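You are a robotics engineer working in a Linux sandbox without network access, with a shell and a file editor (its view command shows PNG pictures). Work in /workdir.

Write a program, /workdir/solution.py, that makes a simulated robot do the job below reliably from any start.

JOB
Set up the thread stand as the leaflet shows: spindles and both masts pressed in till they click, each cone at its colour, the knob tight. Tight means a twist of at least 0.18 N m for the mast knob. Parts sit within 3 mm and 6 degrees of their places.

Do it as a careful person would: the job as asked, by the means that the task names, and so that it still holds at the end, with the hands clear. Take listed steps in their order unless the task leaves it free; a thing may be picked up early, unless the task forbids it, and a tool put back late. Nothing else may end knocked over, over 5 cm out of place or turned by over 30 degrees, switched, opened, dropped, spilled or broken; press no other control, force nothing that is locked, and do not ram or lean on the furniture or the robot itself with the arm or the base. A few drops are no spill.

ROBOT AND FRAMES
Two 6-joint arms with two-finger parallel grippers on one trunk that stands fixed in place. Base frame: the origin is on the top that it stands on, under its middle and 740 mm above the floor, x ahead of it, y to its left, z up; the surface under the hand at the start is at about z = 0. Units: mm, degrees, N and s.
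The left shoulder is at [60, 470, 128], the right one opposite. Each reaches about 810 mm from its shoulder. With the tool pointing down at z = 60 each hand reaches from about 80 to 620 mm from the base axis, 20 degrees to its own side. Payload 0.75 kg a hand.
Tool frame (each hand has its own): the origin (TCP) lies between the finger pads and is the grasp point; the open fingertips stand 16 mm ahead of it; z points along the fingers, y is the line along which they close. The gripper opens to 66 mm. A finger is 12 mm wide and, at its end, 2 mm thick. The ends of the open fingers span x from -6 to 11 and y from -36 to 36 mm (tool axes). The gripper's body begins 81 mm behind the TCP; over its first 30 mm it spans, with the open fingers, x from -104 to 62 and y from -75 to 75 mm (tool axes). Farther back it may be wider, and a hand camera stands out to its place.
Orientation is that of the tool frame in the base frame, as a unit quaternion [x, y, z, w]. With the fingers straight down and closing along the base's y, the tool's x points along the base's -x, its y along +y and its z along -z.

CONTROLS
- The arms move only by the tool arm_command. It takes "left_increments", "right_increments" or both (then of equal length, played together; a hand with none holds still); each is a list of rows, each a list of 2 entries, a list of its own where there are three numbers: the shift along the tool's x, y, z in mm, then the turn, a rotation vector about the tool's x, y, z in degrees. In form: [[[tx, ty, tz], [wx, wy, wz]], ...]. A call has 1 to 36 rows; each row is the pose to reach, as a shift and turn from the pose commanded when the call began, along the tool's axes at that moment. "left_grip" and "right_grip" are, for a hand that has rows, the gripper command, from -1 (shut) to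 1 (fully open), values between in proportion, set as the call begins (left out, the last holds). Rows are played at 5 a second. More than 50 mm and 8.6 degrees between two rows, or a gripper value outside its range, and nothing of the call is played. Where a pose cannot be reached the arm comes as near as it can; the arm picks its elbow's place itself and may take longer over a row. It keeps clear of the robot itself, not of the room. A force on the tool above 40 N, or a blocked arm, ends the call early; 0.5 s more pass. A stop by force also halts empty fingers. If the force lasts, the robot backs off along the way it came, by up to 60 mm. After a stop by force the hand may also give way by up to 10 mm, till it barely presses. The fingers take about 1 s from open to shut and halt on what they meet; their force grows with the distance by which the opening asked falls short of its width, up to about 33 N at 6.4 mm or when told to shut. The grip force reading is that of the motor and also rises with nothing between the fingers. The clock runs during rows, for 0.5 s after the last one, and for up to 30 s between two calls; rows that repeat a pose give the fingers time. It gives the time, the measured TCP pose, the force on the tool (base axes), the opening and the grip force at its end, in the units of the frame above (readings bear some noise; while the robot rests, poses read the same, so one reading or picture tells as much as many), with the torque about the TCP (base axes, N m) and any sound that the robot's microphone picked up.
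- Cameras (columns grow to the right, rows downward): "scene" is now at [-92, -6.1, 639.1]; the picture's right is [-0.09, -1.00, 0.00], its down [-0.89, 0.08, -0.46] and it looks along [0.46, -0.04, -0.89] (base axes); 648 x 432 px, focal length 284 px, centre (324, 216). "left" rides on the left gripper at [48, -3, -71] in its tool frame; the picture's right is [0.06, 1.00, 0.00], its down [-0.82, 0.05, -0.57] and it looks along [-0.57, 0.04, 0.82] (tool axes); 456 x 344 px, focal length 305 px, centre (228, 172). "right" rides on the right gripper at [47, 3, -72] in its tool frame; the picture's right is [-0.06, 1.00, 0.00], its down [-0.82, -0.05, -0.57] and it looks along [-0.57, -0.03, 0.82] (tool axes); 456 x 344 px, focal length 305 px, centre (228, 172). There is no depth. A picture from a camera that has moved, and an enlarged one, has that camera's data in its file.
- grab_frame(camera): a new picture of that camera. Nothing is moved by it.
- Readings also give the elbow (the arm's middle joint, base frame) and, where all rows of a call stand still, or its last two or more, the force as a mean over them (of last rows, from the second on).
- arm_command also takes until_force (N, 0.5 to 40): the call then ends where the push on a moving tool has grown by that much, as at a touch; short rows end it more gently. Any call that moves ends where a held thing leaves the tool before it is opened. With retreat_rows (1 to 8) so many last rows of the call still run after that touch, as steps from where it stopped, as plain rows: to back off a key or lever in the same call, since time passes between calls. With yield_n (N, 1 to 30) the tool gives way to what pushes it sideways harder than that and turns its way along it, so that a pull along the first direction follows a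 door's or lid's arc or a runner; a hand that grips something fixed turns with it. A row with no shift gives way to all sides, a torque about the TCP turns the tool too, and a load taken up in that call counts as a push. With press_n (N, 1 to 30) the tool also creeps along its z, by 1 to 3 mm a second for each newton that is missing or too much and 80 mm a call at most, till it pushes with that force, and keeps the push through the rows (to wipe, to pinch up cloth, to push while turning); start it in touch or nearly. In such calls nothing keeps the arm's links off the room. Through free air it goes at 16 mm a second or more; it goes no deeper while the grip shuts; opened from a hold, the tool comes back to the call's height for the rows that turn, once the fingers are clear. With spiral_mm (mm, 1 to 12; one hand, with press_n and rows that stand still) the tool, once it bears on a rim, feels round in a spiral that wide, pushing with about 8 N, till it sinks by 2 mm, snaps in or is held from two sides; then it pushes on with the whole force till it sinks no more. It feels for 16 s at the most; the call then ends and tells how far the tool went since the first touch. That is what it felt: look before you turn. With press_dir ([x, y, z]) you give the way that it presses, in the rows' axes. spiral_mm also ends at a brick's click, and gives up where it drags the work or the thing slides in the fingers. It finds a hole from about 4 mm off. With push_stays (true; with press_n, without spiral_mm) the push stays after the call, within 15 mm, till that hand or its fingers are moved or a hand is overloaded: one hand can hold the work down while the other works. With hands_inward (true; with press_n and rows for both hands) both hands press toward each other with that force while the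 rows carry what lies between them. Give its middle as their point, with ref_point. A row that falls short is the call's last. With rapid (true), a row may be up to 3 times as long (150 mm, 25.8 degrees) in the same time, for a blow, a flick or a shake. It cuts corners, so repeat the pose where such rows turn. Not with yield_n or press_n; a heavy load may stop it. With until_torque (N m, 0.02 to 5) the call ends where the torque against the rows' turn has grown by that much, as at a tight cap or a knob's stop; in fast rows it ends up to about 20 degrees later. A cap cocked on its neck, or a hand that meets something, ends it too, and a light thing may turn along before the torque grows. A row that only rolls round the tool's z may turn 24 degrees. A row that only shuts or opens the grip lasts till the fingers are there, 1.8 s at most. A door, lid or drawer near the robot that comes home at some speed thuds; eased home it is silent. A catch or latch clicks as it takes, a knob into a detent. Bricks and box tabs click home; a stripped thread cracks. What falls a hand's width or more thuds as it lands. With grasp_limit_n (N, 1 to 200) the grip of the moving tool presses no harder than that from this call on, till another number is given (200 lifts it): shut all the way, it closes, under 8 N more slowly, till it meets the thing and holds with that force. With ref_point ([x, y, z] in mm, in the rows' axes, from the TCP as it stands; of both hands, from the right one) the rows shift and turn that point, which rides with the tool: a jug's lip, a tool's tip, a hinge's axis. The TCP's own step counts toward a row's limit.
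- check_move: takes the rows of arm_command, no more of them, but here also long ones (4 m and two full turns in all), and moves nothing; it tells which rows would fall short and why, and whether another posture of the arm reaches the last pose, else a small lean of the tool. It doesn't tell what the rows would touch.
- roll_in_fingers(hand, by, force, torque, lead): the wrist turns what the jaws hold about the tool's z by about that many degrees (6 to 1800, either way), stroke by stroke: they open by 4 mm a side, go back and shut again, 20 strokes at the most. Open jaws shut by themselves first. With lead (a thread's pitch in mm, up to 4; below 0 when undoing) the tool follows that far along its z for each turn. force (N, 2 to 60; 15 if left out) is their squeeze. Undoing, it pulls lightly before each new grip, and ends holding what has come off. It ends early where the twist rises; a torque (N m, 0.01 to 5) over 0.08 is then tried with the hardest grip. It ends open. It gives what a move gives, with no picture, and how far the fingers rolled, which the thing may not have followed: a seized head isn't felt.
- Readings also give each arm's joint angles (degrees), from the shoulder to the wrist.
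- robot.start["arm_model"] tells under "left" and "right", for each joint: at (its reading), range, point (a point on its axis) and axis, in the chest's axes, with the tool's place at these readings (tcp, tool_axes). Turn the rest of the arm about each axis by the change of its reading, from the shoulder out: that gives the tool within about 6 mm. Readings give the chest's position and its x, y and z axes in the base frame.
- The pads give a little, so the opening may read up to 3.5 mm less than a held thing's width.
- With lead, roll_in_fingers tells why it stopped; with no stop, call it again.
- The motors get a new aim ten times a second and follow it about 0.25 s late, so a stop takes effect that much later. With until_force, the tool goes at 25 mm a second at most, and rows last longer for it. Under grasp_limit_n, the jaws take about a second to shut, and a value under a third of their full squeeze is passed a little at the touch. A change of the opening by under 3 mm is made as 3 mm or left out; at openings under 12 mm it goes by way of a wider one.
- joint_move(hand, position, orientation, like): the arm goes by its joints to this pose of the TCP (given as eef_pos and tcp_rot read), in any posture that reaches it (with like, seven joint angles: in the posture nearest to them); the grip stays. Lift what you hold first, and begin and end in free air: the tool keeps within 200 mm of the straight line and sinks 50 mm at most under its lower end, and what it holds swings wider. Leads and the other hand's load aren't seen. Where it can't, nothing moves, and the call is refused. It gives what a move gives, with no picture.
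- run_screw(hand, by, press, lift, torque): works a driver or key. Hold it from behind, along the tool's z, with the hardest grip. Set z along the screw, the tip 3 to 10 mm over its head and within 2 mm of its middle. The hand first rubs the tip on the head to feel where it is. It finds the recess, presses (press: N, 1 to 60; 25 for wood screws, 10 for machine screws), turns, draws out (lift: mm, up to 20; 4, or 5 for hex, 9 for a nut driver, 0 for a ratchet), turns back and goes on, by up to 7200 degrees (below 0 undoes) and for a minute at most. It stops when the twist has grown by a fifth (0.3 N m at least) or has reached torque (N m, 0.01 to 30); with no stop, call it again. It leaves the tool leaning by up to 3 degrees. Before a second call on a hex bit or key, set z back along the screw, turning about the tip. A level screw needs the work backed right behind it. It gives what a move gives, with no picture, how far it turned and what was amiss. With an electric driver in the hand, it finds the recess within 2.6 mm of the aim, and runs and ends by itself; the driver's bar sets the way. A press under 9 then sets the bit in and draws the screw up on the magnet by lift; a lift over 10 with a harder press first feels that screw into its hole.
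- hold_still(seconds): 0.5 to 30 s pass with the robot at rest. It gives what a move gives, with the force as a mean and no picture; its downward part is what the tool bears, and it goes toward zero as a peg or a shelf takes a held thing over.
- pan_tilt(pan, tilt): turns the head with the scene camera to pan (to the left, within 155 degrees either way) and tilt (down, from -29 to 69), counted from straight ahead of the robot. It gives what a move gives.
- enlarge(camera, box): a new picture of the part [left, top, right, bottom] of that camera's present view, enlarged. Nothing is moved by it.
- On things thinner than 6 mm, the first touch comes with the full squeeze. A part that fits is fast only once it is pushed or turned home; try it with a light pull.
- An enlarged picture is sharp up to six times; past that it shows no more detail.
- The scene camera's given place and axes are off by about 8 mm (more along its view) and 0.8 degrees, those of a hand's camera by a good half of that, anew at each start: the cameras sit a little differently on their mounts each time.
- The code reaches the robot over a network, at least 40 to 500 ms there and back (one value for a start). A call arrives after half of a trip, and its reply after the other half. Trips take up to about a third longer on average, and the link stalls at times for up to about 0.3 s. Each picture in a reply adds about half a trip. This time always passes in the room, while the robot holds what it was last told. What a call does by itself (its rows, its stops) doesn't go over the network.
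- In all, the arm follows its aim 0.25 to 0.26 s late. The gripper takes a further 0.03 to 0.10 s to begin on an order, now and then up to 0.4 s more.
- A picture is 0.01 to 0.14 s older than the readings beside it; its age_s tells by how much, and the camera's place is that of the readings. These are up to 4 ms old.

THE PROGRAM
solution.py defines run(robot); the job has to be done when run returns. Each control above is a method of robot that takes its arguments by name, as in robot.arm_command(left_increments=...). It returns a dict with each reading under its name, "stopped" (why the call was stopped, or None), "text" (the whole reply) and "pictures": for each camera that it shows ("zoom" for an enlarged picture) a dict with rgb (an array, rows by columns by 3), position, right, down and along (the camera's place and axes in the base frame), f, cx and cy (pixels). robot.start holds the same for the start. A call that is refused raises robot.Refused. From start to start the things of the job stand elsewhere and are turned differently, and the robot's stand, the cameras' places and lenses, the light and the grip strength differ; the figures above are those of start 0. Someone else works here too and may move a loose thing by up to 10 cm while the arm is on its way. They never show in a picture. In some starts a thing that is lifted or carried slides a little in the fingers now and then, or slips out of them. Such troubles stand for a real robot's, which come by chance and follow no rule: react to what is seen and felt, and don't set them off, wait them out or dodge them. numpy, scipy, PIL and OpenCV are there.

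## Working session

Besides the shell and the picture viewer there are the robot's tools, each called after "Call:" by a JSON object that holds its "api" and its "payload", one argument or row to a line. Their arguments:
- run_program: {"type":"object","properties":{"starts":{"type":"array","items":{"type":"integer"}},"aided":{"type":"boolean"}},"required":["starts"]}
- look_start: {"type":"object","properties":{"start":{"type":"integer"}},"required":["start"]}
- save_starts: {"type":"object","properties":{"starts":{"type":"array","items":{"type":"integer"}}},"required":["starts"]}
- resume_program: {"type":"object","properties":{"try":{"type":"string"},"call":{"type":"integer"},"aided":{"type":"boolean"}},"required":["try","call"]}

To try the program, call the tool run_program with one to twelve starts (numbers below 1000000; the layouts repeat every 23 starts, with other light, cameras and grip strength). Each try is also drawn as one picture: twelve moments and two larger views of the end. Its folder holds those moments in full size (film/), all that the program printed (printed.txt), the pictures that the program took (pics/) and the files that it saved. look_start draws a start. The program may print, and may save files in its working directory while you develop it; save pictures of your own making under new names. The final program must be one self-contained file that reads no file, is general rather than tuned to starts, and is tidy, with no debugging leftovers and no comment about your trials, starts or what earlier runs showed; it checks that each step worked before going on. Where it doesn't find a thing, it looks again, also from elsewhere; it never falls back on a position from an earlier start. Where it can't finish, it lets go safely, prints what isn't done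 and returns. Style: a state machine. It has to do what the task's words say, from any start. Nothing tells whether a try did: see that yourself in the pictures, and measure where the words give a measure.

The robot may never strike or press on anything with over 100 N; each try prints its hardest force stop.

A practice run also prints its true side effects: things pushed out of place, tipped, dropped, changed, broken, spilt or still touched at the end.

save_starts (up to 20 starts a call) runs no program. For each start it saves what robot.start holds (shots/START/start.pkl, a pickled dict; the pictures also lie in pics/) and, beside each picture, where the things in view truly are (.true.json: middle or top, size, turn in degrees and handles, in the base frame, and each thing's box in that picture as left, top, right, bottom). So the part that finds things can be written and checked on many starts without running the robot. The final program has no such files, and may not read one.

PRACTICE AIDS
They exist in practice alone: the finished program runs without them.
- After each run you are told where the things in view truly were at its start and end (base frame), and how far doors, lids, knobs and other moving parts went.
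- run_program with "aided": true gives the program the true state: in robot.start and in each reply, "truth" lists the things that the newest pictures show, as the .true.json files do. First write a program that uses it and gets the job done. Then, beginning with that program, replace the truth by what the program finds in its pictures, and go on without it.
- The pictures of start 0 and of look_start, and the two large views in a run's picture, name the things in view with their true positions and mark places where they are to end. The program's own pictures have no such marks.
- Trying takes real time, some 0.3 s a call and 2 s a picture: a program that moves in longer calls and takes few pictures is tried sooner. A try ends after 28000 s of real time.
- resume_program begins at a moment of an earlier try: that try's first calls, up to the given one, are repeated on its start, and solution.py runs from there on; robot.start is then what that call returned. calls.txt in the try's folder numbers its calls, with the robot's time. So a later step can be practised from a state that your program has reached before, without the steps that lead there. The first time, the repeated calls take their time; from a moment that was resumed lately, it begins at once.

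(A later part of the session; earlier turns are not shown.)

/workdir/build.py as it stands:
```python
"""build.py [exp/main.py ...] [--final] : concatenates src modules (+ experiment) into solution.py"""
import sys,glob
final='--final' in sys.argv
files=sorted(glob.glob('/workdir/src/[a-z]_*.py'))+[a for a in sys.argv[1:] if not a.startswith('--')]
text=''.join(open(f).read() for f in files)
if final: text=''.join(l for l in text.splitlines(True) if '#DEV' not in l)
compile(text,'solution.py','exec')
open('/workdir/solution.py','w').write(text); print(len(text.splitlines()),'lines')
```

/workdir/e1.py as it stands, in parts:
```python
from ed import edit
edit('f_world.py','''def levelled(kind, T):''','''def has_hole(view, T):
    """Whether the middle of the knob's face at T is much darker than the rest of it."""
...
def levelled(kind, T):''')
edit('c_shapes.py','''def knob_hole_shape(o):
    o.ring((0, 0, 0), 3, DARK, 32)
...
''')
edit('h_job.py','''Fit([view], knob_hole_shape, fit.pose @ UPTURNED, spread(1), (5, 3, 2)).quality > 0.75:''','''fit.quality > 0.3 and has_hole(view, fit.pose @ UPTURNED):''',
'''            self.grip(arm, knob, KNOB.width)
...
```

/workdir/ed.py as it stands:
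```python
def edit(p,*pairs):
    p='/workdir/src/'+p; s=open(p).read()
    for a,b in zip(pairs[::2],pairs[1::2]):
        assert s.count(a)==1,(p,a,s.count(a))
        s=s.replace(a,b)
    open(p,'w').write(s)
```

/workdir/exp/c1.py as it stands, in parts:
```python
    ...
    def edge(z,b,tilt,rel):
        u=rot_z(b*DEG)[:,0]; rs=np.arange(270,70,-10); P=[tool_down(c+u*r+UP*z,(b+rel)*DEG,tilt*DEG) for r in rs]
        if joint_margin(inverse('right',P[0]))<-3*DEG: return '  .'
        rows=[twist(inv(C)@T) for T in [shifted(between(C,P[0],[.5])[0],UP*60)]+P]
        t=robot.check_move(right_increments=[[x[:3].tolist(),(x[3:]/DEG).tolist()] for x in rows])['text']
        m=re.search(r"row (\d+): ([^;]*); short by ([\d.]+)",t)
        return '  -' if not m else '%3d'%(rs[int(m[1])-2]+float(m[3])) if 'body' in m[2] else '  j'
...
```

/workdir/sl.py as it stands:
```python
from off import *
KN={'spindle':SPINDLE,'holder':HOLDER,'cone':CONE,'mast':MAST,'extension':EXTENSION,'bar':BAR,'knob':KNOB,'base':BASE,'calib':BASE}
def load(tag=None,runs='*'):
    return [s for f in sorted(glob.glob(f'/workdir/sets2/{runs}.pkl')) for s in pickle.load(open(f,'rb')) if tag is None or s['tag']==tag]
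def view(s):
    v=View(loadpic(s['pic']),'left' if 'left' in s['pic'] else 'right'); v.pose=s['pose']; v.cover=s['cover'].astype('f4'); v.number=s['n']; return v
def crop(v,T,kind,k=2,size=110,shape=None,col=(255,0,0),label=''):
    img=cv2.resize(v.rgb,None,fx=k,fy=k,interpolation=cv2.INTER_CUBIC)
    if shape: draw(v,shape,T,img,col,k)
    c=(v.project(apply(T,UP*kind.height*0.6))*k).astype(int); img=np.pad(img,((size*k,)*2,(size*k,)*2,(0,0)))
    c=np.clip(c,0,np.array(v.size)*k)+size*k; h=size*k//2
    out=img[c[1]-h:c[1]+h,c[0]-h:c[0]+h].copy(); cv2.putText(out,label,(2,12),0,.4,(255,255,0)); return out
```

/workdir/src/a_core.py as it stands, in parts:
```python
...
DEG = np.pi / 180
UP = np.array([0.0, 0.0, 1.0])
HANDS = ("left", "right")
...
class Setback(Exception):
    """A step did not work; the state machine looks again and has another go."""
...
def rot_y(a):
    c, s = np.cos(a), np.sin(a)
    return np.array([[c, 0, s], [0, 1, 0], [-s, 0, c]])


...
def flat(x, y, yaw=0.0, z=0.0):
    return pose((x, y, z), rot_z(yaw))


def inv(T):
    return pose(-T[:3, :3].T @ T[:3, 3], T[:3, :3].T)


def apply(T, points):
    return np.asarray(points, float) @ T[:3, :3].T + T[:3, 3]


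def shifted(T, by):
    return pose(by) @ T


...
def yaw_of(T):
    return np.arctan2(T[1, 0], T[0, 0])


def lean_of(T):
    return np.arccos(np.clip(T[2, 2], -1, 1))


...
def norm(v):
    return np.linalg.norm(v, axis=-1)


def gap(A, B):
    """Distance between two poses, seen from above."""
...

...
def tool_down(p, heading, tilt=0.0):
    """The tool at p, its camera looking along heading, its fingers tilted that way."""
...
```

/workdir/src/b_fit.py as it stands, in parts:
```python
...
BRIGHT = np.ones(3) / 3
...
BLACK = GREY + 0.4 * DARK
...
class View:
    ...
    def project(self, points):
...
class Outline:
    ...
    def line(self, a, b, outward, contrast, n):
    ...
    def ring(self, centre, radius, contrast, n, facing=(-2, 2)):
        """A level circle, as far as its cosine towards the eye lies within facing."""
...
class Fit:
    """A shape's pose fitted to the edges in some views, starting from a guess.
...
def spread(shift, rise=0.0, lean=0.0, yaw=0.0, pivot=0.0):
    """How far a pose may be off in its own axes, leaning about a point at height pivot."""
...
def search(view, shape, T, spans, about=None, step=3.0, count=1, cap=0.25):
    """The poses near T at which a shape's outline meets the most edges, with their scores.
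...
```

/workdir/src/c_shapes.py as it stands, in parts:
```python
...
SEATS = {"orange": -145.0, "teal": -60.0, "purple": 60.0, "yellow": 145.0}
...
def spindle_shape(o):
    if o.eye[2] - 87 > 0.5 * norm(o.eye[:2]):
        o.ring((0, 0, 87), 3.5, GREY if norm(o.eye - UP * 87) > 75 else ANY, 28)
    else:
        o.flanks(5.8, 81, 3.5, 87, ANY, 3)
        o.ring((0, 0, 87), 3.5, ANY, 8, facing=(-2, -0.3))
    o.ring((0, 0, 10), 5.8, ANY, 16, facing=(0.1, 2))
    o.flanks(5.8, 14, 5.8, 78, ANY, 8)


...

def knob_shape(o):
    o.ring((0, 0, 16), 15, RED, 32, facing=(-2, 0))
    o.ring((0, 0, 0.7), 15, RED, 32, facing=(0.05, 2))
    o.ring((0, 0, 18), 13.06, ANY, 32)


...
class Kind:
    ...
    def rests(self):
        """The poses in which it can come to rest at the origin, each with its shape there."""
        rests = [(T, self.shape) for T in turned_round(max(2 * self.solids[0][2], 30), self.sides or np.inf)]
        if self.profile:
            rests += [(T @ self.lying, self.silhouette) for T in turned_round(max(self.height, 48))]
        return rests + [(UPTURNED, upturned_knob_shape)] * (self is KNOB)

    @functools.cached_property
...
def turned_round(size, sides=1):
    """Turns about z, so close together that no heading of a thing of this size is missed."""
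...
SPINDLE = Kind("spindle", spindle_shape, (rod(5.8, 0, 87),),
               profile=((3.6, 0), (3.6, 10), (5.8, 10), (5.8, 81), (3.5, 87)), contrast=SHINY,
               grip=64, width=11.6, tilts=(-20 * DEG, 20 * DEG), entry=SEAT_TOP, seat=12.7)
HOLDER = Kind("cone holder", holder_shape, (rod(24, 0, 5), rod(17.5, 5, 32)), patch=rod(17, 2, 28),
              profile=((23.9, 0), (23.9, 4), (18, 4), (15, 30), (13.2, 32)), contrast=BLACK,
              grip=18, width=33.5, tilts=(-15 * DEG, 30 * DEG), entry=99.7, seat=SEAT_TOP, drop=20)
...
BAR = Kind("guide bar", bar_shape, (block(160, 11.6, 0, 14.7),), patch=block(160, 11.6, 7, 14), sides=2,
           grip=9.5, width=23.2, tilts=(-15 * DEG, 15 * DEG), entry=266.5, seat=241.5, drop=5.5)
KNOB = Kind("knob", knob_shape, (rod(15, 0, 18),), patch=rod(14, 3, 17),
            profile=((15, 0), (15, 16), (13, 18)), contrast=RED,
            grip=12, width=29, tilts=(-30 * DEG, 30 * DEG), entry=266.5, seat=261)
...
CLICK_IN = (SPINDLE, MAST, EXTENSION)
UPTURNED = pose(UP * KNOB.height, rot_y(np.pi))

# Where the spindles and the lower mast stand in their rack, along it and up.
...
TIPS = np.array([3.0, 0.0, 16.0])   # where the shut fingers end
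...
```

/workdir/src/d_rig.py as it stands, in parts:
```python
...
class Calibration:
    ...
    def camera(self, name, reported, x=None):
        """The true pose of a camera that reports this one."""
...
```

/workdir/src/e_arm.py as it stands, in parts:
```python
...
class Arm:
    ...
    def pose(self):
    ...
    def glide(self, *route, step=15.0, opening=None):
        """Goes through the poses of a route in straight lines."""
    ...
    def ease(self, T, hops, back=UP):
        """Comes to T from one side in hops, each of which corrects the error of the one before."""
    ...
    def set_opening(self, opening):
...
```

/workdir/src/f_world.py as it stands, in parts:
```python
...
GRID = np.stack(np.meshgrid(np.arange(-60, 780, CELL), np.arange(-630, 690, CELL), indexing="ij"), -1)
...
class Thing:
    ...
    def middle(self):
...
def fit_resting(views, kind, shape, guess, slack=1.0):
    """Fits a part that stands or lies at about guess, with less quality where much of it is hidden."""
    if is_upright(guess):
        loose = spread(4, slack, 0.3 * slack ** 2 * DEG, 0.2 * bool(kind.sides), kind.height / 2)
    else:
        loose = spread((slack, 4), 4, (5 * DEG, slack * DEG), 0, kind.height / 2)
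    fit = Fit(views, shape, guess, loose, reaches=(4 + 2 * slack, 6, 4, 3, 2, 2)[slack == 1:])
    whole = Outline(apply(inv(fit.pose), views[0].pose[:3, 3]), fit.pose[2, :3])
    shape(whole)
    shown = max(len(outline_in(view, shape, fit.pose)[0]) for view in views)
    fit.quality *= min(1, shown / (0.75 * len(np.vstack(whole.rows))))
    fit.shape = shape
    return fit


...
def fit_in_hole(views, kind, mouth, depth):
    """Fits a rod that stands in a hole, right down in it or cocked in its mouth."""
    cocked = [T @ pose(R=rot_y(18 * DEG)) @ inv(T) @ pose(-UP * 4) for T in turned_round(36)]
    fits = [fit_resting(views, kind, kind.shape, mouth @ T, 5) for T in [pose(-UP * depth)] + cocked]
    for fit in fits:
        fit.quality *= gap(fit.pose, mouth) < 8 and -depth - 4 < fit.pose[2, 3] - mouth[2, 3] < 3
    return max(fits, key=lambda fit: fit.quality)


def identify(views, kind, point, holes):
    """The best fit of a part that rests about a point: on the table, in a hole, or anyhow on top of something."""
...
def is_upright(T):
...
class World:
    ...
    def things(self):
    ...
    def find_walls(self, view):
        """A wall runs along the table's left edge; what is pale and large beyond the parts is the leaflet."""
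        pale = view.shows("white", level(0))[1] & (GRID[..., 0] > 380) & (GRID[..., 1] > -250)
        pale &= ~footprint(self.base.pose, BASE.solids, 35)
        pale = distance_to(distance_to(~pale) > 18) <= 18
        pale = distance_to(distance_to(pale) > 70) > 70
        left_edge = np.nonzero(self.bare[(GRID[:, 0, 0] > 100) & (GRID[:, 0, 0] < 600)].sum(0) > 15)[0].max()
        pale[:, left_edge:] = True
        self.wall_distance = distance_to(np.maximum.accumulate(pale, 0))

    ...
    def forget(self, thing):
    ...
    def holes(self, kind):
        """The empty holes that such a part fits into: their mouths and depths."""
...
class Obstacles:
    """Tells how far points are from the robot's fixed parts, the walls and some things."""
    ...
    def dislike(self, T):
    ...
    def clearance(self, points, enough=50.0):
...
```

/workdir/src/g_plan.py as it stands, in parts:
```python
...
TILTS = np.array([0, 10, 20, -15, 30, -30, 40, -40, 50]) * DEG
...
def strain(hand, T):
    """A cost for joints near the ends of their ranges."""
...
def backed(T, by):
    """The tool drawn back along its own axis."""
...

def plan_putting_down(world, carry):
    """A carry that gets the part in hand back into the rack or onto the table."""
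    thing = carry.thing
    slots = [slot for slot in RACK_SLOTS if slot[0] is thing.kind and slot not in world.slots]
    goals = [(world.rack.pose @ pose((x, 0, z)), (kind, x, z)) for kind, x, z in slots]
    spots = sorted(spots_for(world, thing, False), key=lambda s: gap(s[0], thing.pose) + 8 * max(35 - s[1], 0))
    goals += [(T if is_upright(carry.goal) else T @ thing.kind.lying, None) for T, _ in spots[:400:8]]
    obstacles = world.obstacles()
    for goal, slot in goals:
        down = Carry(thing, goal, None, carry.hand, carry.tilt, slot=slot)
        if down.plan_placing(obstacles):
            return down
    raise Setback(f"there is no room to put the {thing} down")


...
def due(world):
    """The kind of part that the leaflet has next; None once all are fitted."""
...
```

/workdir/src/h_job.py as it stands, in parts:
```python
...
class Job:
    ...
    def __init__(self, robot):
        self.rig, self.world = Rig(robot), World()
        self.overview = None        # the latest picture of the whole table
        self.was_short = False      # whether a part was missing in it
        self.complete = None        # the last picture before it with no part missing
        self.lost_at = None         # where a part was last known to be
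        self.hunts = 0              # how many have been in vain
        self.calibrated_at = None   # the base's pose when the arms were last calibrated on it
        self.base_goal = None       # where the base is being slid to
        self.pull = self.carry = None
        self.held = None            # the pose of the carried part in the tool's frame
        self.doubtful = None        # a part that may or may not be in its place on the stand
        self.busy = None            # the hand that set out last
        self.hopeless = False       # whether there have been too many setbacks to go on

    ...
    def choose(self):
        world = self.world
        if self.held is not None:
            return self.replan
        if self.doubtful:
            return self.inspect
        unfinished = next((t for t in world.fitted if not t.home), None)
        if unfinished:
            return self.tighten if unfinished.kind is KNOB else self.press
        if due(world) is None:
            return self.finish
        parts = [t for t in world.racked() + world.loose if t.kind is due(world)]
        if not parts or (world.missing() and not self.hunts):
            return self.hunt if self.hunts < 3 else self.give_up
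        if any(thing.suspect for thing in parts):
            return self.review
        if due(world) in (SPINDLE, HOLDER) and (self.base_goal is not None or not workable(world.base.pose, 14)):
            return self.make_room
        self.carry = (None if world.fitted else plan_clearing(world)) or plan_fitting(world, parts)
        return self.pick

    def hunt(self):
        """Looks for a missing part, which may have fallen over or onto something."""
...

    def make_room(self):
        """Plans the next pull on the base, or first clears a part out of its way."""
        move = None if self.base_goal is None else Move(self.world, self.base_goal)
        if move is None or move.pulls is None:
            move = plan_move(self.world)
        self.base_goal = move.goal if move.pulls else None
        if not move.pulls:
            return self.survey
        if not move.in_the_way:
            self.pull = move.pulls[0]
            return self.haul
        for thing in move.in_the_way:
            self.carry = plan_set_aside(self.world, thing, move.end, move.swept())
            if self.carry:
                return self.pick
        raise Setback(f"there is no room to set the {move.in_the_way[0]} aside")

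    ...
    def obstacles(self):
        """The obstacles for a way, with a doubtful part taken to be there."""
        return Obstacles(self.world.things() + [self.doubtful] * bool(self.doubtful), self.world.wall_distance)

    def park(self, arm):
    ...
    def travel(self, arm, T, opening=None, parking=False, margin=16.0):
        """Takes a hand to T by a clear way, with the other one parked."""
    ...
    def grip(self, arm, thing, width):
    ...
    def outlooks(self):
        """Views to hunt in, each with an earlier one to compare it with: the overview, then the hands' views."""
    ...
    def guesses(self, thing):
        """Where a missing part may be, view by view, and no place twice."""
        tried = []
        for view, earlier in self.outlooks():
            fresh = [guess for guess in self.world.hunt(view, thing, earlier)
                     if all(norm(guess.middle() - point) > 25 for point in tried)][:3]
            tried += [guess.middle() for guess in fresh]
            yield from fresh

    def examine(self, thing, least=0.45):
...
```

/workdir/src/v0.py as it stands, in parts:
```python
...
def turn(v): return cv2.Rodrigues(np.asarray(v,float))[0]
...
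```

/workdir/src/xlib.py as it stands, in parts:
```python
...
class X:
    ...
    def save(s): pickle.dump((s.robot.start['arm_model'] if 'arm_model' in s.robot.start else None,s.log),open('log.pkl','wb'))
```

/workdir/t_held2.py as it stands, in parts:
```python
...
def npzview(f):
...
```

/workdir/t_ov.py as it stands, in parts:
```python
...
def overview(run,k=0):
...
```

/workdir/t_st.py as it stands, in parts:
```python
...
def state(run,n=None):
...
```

View /workdir/view/m.png

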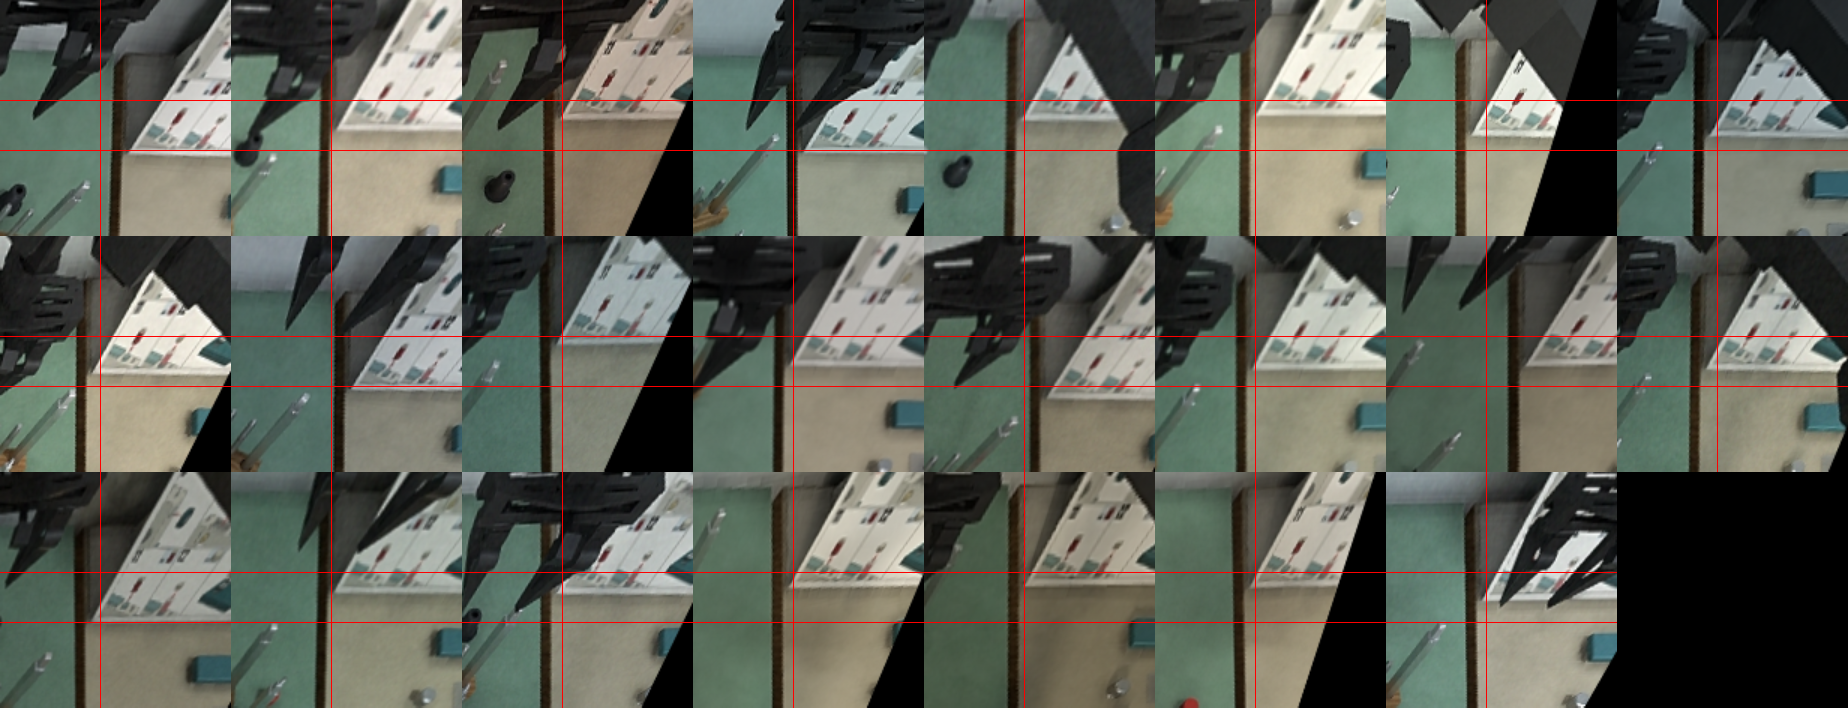

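```bash
cd /workdir && python3 - <<'EOF'
from ed import edit
edit('c_shapes.py','o.eye[2] - 87 > 0.5 * norm','o.eye[2] - 87 > 0.45 * norm')
edit('f_world.py',
'''    cocked = [T @ pose(R=rot_y(18 * DEG)) @ inv(T) @ pose(-UP * 4) for T in turned_round(36)]
    fits = [fit_resting(views, kind, kind.shape, mouth @ T, 5) for T in [pose(-UP * depth)] + cocked]
    for fit in fits:
        fit.quality *= gap(fit.pose, mouth) < 8 and''','''    down = [search(view, kind.shape, mouth @ pose(-UP * depth), (10, 10, 0, 0, 0, 0))[0][0] for view in views]
    cocked = [mouth @ T @ pose(R=rot_y(18 * DEG)) @ inv(T) @ pose(-UP * 4) for T in turned_round(36)]
    fits = [fit_resting(views, kind, kind.shape, T, 5) for T in down + cocked]
    for fit in fits:
        fit.quality *= gap(fit.pose, mouth) < 14 and''',
'''        """A wall runs along the table's left edge; what is pale and large beyond the parts is the leaflet."""
''','''        """What is pale and large beyond the parts is the leaflet.

        A wall runs along the table's left edge, and things stand on the far half of the table to its right.
        """
''',
'''        left_edge = np.nonzero(self.bare[(GRID[:, 0, 0] > 100) & (GRID[:, 0, 0] < 600)].sum(0) > 15)[0].max()
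        pale[:, left_edge:] = True
''','''        across = np.nonzero(self.bare[(GRID[:, 0, 0] > 100) & (GRID[:, 0, 0] < 600)].sum(0) > 15)[0]
        pale[:, across.max():] = True
        pale[GRID[:, 0, 0] > 515, :max(across.min() - 10, 1)] = True
''')
edit('h_job.py',
'''        self.busy = None            # the hand that set out last
''','''        self.guessed = []           # where the part that is being hunted may be
        self.busy = None            # the hand that set out last
''',
'''        world = self.world
        if self.held is not None:
''','''        world, self.guessed = self.world, []
        if self.held is not None:
''',
'''        """The obstacles for a way, with a doubtful part taken to be there."""
        return Obstacles(self.world.things() + [self.doubtful] * bool(self.doubtful), self.world.wall_distance)
''','''        """The obstacles for a way, with a part taken to be wherever it may be."""
        maybe = self.guessed + [self.doubtful] * bool(self.doubtful)
        return Obstacles(self.world.things() + maybe, self.world.wall_distance)
''',
'''        """Where a missing part may be, view by view, and no place twice."""
        tried = []
        for view, earlier in self.outlooks():
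            fresh = [guess for guess in self.world.hunt(view, thing, earlier)
                     if all(norm(guess.middle() - point) > 25 for point in tried)][:3]
            tried += [guess.middle() for guess in fresh]
            yield from fresh
''','''        """Where a missing part may be: in a hole under where it was lost, then view by view, and no place twice."""
        self.guessed = [Thing(thing.kind, mouth @ pose(-UP * depth)) for mouth, depth in self.world.holes(thing.kind)]
        tried = [t for t in self.guessed if self.lost_at is not None and gap(t.pose, pose(self.lost_at)) < 20]
        yield from tried
        for view, earlier in self.outlooks():
            fresh = [guess for guess in self.world.hunt(view, thing, earlier)
                     if all(norm(guess.middle() - t.middle()) > 25 for t in tried)][:3]
            tried += fresh
            self.guessed += fresh
            yield from fresh
''')
EOF
python3 build.py; cat t_ov.py | head -30; cat t_st.py
```

```text
2612 lines
from off import *
import off,sys,time,io
def overview(run,k=0):
    fs=sorted(glob.glob(f'runs/{run}/pics/*_zoom.png'))[6*k:6*k+6]
    if len(fs)<6: return None
    P=[loadpic(f) for f in fs]
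    p=dict(P[0]); p['rgb']=np.vstack([np.hstack([q['rgb'] for q in P[k:k+3]]) for k in (0,3)]); return View(p,'scene')
if sys.argv[0]=='t_ov.py':
  for run in sorted(sum([glob.glob(f'runs/{a}*') for a in sys.argv[1:]],[])):
    run=run[5:]; v=overview(run)
    if v is None: continue
    off.LOG=io.StringIO(); w=World(); t=time.time()
    try: w.survey(v)
    except Setback as e: print(run,e)
    L=off.LOG.getvalue().split('\n')
    print(run,'%.1fs'%(time.time()-t),len(w.loose),re.sub(r'(\.\d\d)\d+',r'\1',L[0]+L[1]) if (re:=__import__('re')) else '')
from off import *
from off import _U
def state(run,n=None):
    fs=sorted(glob.glob(f'/workdir/runs/{run}/st/*.pkl')); f=fs[-1] if n is None else f'/workdir/runs/{run}/st/{n:04d}.pkl'
    name,d,cal,aims,n=_U(open(f,'rb')).load(); return name,d,cal,aims
def why(hand,T,opening,w,load=None):
    q=inverse(hand,T); out={'joint':None if q is None else (joint_room(q)/DEG).round().tolist()}
    if q is None: return out
    P=apply(T,hand_points(round(opening)))
    for t in [MOUNTS]+w.things():
        c=Obstacles([t],w.wall_distance).clearance(P) if t is not MOUNTS else Obstacles([],w.wall_distance).clearance(P)
        if c<20: out[str(t)+str(t.pose[:2,3].round())]=round(float(c),1)
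    out['all']=round(float(clearance(hand,T,opening,w.obstacles())),1); return out
```

```bash
cd /workdir && cat > t_edge2.py <<'EOF'
import sys
sys.argv=['x']
from t_held2 import *
def edgewise_bar_shape(o):
    eye = o.eye - UP * 7
    for y, z in itertools.product((-1, 1), (-1, 1)):
        if (eye[1] * y > 11.6) != (eye[2] * z > 7):
            o.line((-160, 11.6 * y, 7 + 7 * z), (160, 11.6 * y, 7 + 7 * z), (0, y, z), BLACK, 40)
    for x in SEATS.values():
        if abs(eye[2]) > 7 + 0.25 * norm(eye - (x, 0, 0)):
            o.ring((x, 0, 7 + 7.3 * np.sign(eye[2])), 6.9, BRIGHT, 14)
EDGE=pose((0,7,12),turn((np.pi/2,0,0)))
vs=[npzview(f)[0] for f in sorted(glob.glob('runs/050_start144/dbg/0[567]*examine_bar.npz')) if int(f.split('/')[-1][:4])>570]
T=flat(192,68,-95*DEG)@EDGE
loose=spread(4,4,.02,.02)
f=Fit(vs,edgewise_bar_shape,T,loose,reaches=(20,12,8,5,3,2)); print(f.quality,f.pose.round(2)); T=f.pose
ims=[]
for v in vs:
    g=Fit([v],edgewise_bar_shape,T,spread(1,1,.005,.005),reaches=(3,2,2)); e=apply(inv(T),v.pose[:3,3])-UP*7
    z=14 if e[2]>0 else 0; c=abs(e[2])/norm(e)
    G=np.stack(np.meshgrid(np.arange(-16,16,.14),np.arange(-14,14,.14)),-1); P=apply(g.pose,np.dstack([G,np.full(G.shape[:2],z)]))
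    im=cv2.remap(v.rgb,(v.project(P)-.5).astype('f4'),None,cv2.INTER_CUBIC).astype('f4'); im=np.clip(im/np.median(im)*110,0,255).astype('u1')
    for h in (5.15,7.7): 
        for sx in(-1,1): cv2.circle(im,(int((16+sx*h)/.14),8),2,(255,0,0),-1)
    cv2.putText(im,'z%d c%.2f d%d q%.2f'%(z,c,norm(e),g.quality),(2,190),0,.5,(255,255,0)); ims.append(im)
save('view/m.png',ims,6)
EOF
python3 t_edge2.py
```

```text
0.7951964195524028 [[ -0.08  -0.    -1.   197.44]
 [ -1.    -0.     0.08  70.6 ]
 [ -0.     1.    -0.    13.12]
 [  0.     0.     0.     1.  ]]
```

View /workdir/view/m.png

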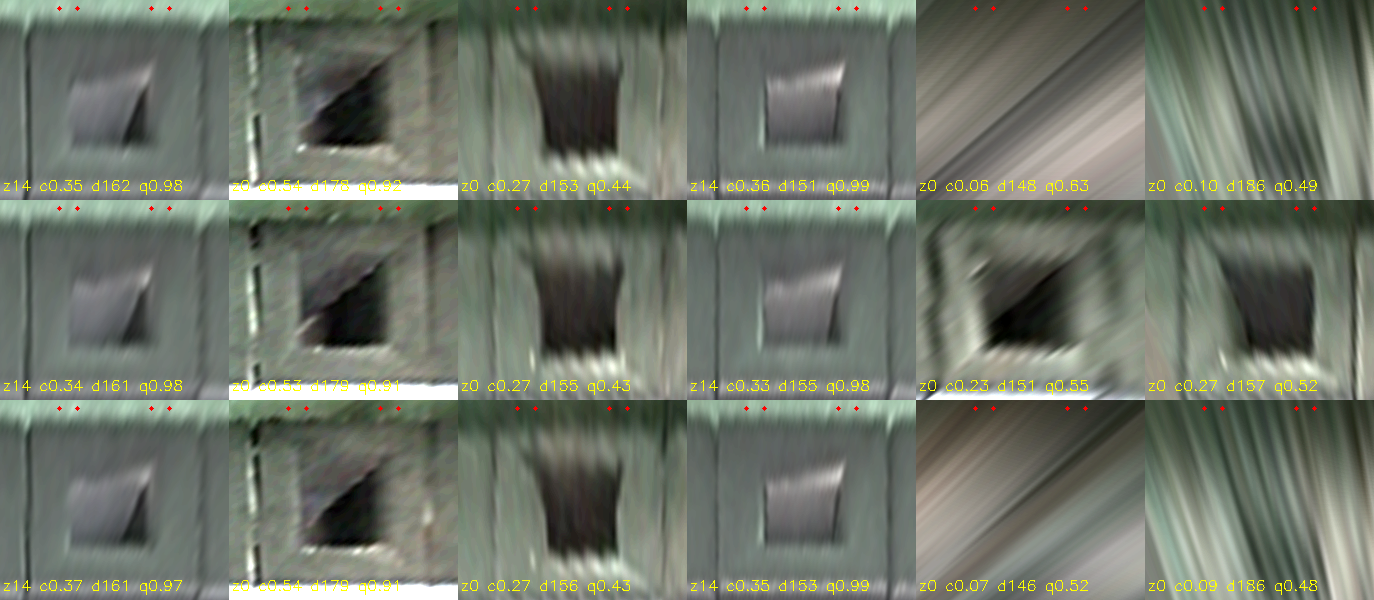

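```bash
cd /workdir && python3 - <<'EOF'
from ed import edit
edit('c_shapes.py',
'''def knob_shape(o):
    o.ring((0, 0, 16)''','''def edgewise_bar_shape(o):
    eye = o.eye - UP * 7
    for y, z in itertools.product((-1, 1), (-1, 1)):
        if (eye[1] * y > 11.6) != (eye[2] * z > 7):
            o.line((-160, 11.6 * y, 7 + 7 * z), (160, 11.6 * y, 7 + 7 * z), (0, y, z), BLACK, 40)
    for side in (-1, 1):
        y = 11.6 * np.sign(eye[1]) * np.sign(160 - eye[0] * side)
        o.line((160 * side, y, 0), (160 * side, y, 14), (side, 0, 0), BLACK, 8)
    for x in SEATS.values():
        if abs(eye[2]) > 7 + 0.25 * norm(eye - (x, 0, 0)):
            o.ring((x, 0, 7 + 7.3 * np.sign(eye[2])), 6.9, BRIGHT, 14)


def knob_shape(o):
    o.ring((0, 0, 16)''',
'''        return rests + [(UPTURNED, upturned_knob_shape)] * (self is KNOB)
''','''        if self is BAR:
            rests += [(T @ EDGEWISE, edgewise_bar_shape) for T, _ in rests]
        return rests + [(UPTURNED, upturned_knob_shape)] * (self is KNOB)
''',
'''UPTURNED = pose(UP * KNOB.height, rot_y(np.pi))
''','''UPTURNED = pose(UP * KNOB.height, rot_y(np.pi))                 # the knob upside down
EDGEWISE = pose((0, 7, 12), turn((np.pi / 2, 0, 0)))            # the guide bar on its edge
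''')
edit('f_world.py',
'''    else:
        loose = spread((slack, 4), 4, (5 * DEG''','''    elif kind is BAR:
        loose = spread((4, slack), 4, (0, 2 * DEG))
    else:
        loose = spread((slack, 4), 4, (5 * DEG''')
edit('g_plan.py',
'''def plan_putting_down(world, carry):''','''def plan_tipping(bar, obstacles):
    """A hand, and the poses in which it takes the guide bar on its edge and leans it past its balance."""
    foot, options = flat(*bar.middle()[:2], yaw_of(bar.pose)), []
    for aside, side in itertools.product((0, 25, -25, 50, -50), (1, -1)):
        passed = [apply(foot @ flat(0, y), BAR.skin) for y in np.linspace(0, aside - 19 * side, 4)]
        if obstacles.clearance(passed[-1]) < 10 or obstacles.clearance(np.vstack(passed[1:])) < 0:
            continue
        leant = foot @ pose((0, aside, 11), turn((side * 45 * DEG, 0, 0)))
        for hand, along, spin, tilt in itertools.product(HANDS, (0, 40, -40), (0, np.pi), TILTS[:5]):
            hold = tool_down((along, 0, 11), spin, tilt) @ pose(-TIPS)
            poses = [backed(foot @ hold, 35), foot @ hold, shifted(foot @ hold, UP * 10), leant @ hold, backed(leant @ hold, 35)]
            room = min(clearance(hand, T, 30, obstacles) for T in poses)
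            if room > 3:
                cost = max(strain(hand, T) + obstacles.dislike(T) for T in poses) + abs(tilt) + abs(along) / 40
                options.append((cost + max(1 - room / 15, 0) * 3 + abs(aside) / 100, hand, poses))
    if not options:
        raise Setback("no hand can tip the guide bar over")
    return min(options, key=lambda option: option[0])[1:]


def plan_putting_down(world, carry):''')
edit('h_job.py',
'''        if due(world) in (SPINDLE, HOLDER) and''','''        if any(t.kind is BAR and not is_upright(t.pose) for t in world.loose):
            return self.tip_over
        if due(world) in (SPINDLE, HOLDER) and''',
'''    def make_room(self):
''','''    def tip_over(self):
        """Lays the guide bar flat after it has fallen onto its edge."""
        bar = next(t for t in self.world.loose if t.kind is BAR)
        hand, (above, hold, lifted, leant, away) = plan_tipping(bar, self.world.obstacles(bar))
        arm = self.rig.arms[hand]
        self.travel(arm, above, 30)
        self.world.forget(bar)
        self.lost_at = bar.middle()
        arm.ease(hold, (14, 4, 0), -hold[:3, 2])
        self.grip(arm, bar, BAR.height)
        arm.glide(lifted, leant, step=8)
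        arm.set_opening(28)
        arm.glide(away, step=8)
        self.lost_at = apply(leant, TIPS)
        return self.survey

    def make_room(self):
''')
EOF
python3 build.py; cat > /tmp/t.py <<'EOF'
import sys,time
sys.argv=['x']; sys.path.insert(0,'/workdir')
from t_held2 import *
from t_st import state
import off
w=state('050_start144',569)[1]['world']
from t_ov import overview
import glob
n=len(glob.glob('runs/050_start144/pics/*_zoom.png'))//6
cal=state('050_start144',569)[2]
v=overview('050_start144',n-3); v.pose=cal.camera('scene',v.reported)
t=time.time(); print([(g.middle(),lean_of(g.pose)) for g in w.hunt(v,Thing(BAR,None,'black'))],time.time()-t)
for ns in ((577,579,581),(587,589,591),(650,652,654)):
    vs=[npzview(glob.glob('runs/050_start144/dbg/%04d_ex*.npz'%n)[0]) for n in ns]; p=apply(vs[0][1]['guess'],UP*7)
    t=time.time(); f=identify([v for v,_ in vs],BAR,p,[]); print(p,f.quality,apply(f.pose,UP*7),lean_of(f.pose)/DEG,time.time()-t)
for ns in ((521,523,525),):
    vs=[npzview(glob.glob('runs/050_start144/dbg/%04d_ex*.npz'%n)[0]) for n in ns]; p=apply(vs[0][1]['guess'],UP*7)
    t=time.time(); g=identify([v for v,_ in vs],BAR,p,[]); print(p,g.quality,apply(g.pose,UP*7),lean_of(g.pose)/DEG,time.time()-t)
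t=time.time(); h,ps=plan_tipping(Thing(BAR,f.pose),w.obstacles()); print(h,[p[:3,2:].T.round(2).tolist() for p in ps],time.time()-t)
EOF
python3 /tmp/t.py
```

```text
2668 lines
   hunt guide bar 1.00 [191.  71.  11.] lean 90
   hunt guide bar 0.44 [198. 155.  12.] lean 90
   hunt guide bar 0.42 [184. -14.  12.] lean 90
[(array([191.4 ,  70.69,  11.48]), np.float64(1.5707963267948966)), (array([198.08, 155.19,  12.  ]), np.float64(1.5707963267948966)), (array([184.3 , -14.13,  11.84]), np.float64(1.5707963267948966))] 29.145512342453003
[190.43  70.41   7.16] 0.7651557373922945 [190.4   71.19  13.  ] 90.0 9.834629774093628
[189.69  26.4    7.08] 0.4891760495814769 [185.28   5.56  12.11] 90.0 9.18497920036316
[190.96  37.76   7.19] 0.45870077114163693 [190.42  71.05  12.79] 90.0 9.342212677001953
[137.29 115.15   7.  ] 0.7805116954354552 [137.11 115.84   7.61] 0.14805461205944367 8.477371215820312
left [[[-0.03, -0.34, -0.94], [195.13, 125.47, 59.95]], [[-0.03, -0.34, -0.94], [194.17, 113.54, 27.06]], [[-0.03, -0.34, -0.94], [194.17, 113.54, 37.06]], [[0.64, -0.39, -0.66], [175.1, 115.06, 30.14]], [[0.64, -0.39, -0.66], [152.87, 128.85, 53.39]]] 0.5805683135986328
```

```bash
cd /workdir; ls; ls runs | tail -30; wc -l src/*.py solution.py; ls runs/050_start144/st | tail -30
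```

```text
build.py
cal.pkl
cal2.pkl
dm.py
e1.py
ed.py
exp
geo.py
h0.txt
h9.txt
mk2.py
mk_set.py
mont.py
mounts.pkl
off.py
ov.py
pics
pnp.pkl
pnp2.pkl
runs
sb.py
sets
sets2
shots
sim_a.txt
sim_b.txt
sl.py
solution.py
src
src_bak10
src_bak11
src_bak12
src_bak13
src_bak7
src_bak8
src_bak9
start0
t1.py
t2.py
t_base.py
t_c.py
t_cal.py
t_cal2.py
t_chg.py
t_chk.py
t_chk2.py
t_chk3.py
t_chk4.py
t_chk5.py
t_chk6.py
t_col.py
t_cone.py
t_drops.py
t_edge.py
t_edge2.py
t_fall.py
t_fall2.py
t_fin.py
t_free.py
t_fric.py
t_geo.py
t_geo2.py
t_grip.py
t_h2.py
t_h3.py
t_h4.py
t_h5.py
t_held.py
t_held2.py
t_hit.py
t_hole.py
t_hunt.py
t_id.py
t_kin.py
t_lean.py
t_list.py
t_near.py
t_ov.py
t_plan.py
t_res.py
t_rev.py
t_route.py
t_sight.py
t_sim.py
t_st.py
t_sur.py
t_top.py
t_tr.py
t_tr2.py
t_tr3.py
t_tr4.py
t_tr5.py
t_tr6.py
t_up.py
t_upq.py
t_wall.py
t_why.py
t_wr.py
t_z.py
tl.py
u1.txt
u2.txt
view
worlds.pkl
worlds_old.pkl
043_start126
044_start116
045_start127
045_start128
045_start129
045_start130
045_start131
045_start132
045_start133
045_start134
045_start135
045_start136
045_start137
045_start139
046_start134
047_start134
048_start134
049_start134
050_start140
050_start141
050_start142
050_start143
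050_start144
050_start145
050_start146
050_start147
050_start148
050_start149
050_start150
050_start151
   192 src/a_core.py
   303 src/b_fit.py
   277 src/c_shapes.py
    81 src/d_rig.py
   241 src/e_arm.py
   401 src/f_world.py
   580 src/g_plan.py
   556 src/h_job.py
    37 src/i_dev.py
    15 src/kin0.py
    77 src/v0.py
    39 src/xlib.py
  2668 solution.py
  5467 total
0437.pkl
0445.pkl
0456.pkl
0465.pkl
0473.pkl
0492.pkl
0501.pkl
0509.pkl
0510.pkl
0512.pkl
0519.pkl
0525.pkl
0534.pkl
0535.pkl
0537.pkl
0544.pkl
0550.pkl
0559.pkl
0560.pkl
0562.pkl
0569.pkl
0623.pkl
0625.pkl
0632.pkl
0685.pkl
0687.pkl
0694.pkl
0748.pkl
0750.pkl
0757.pkl
```

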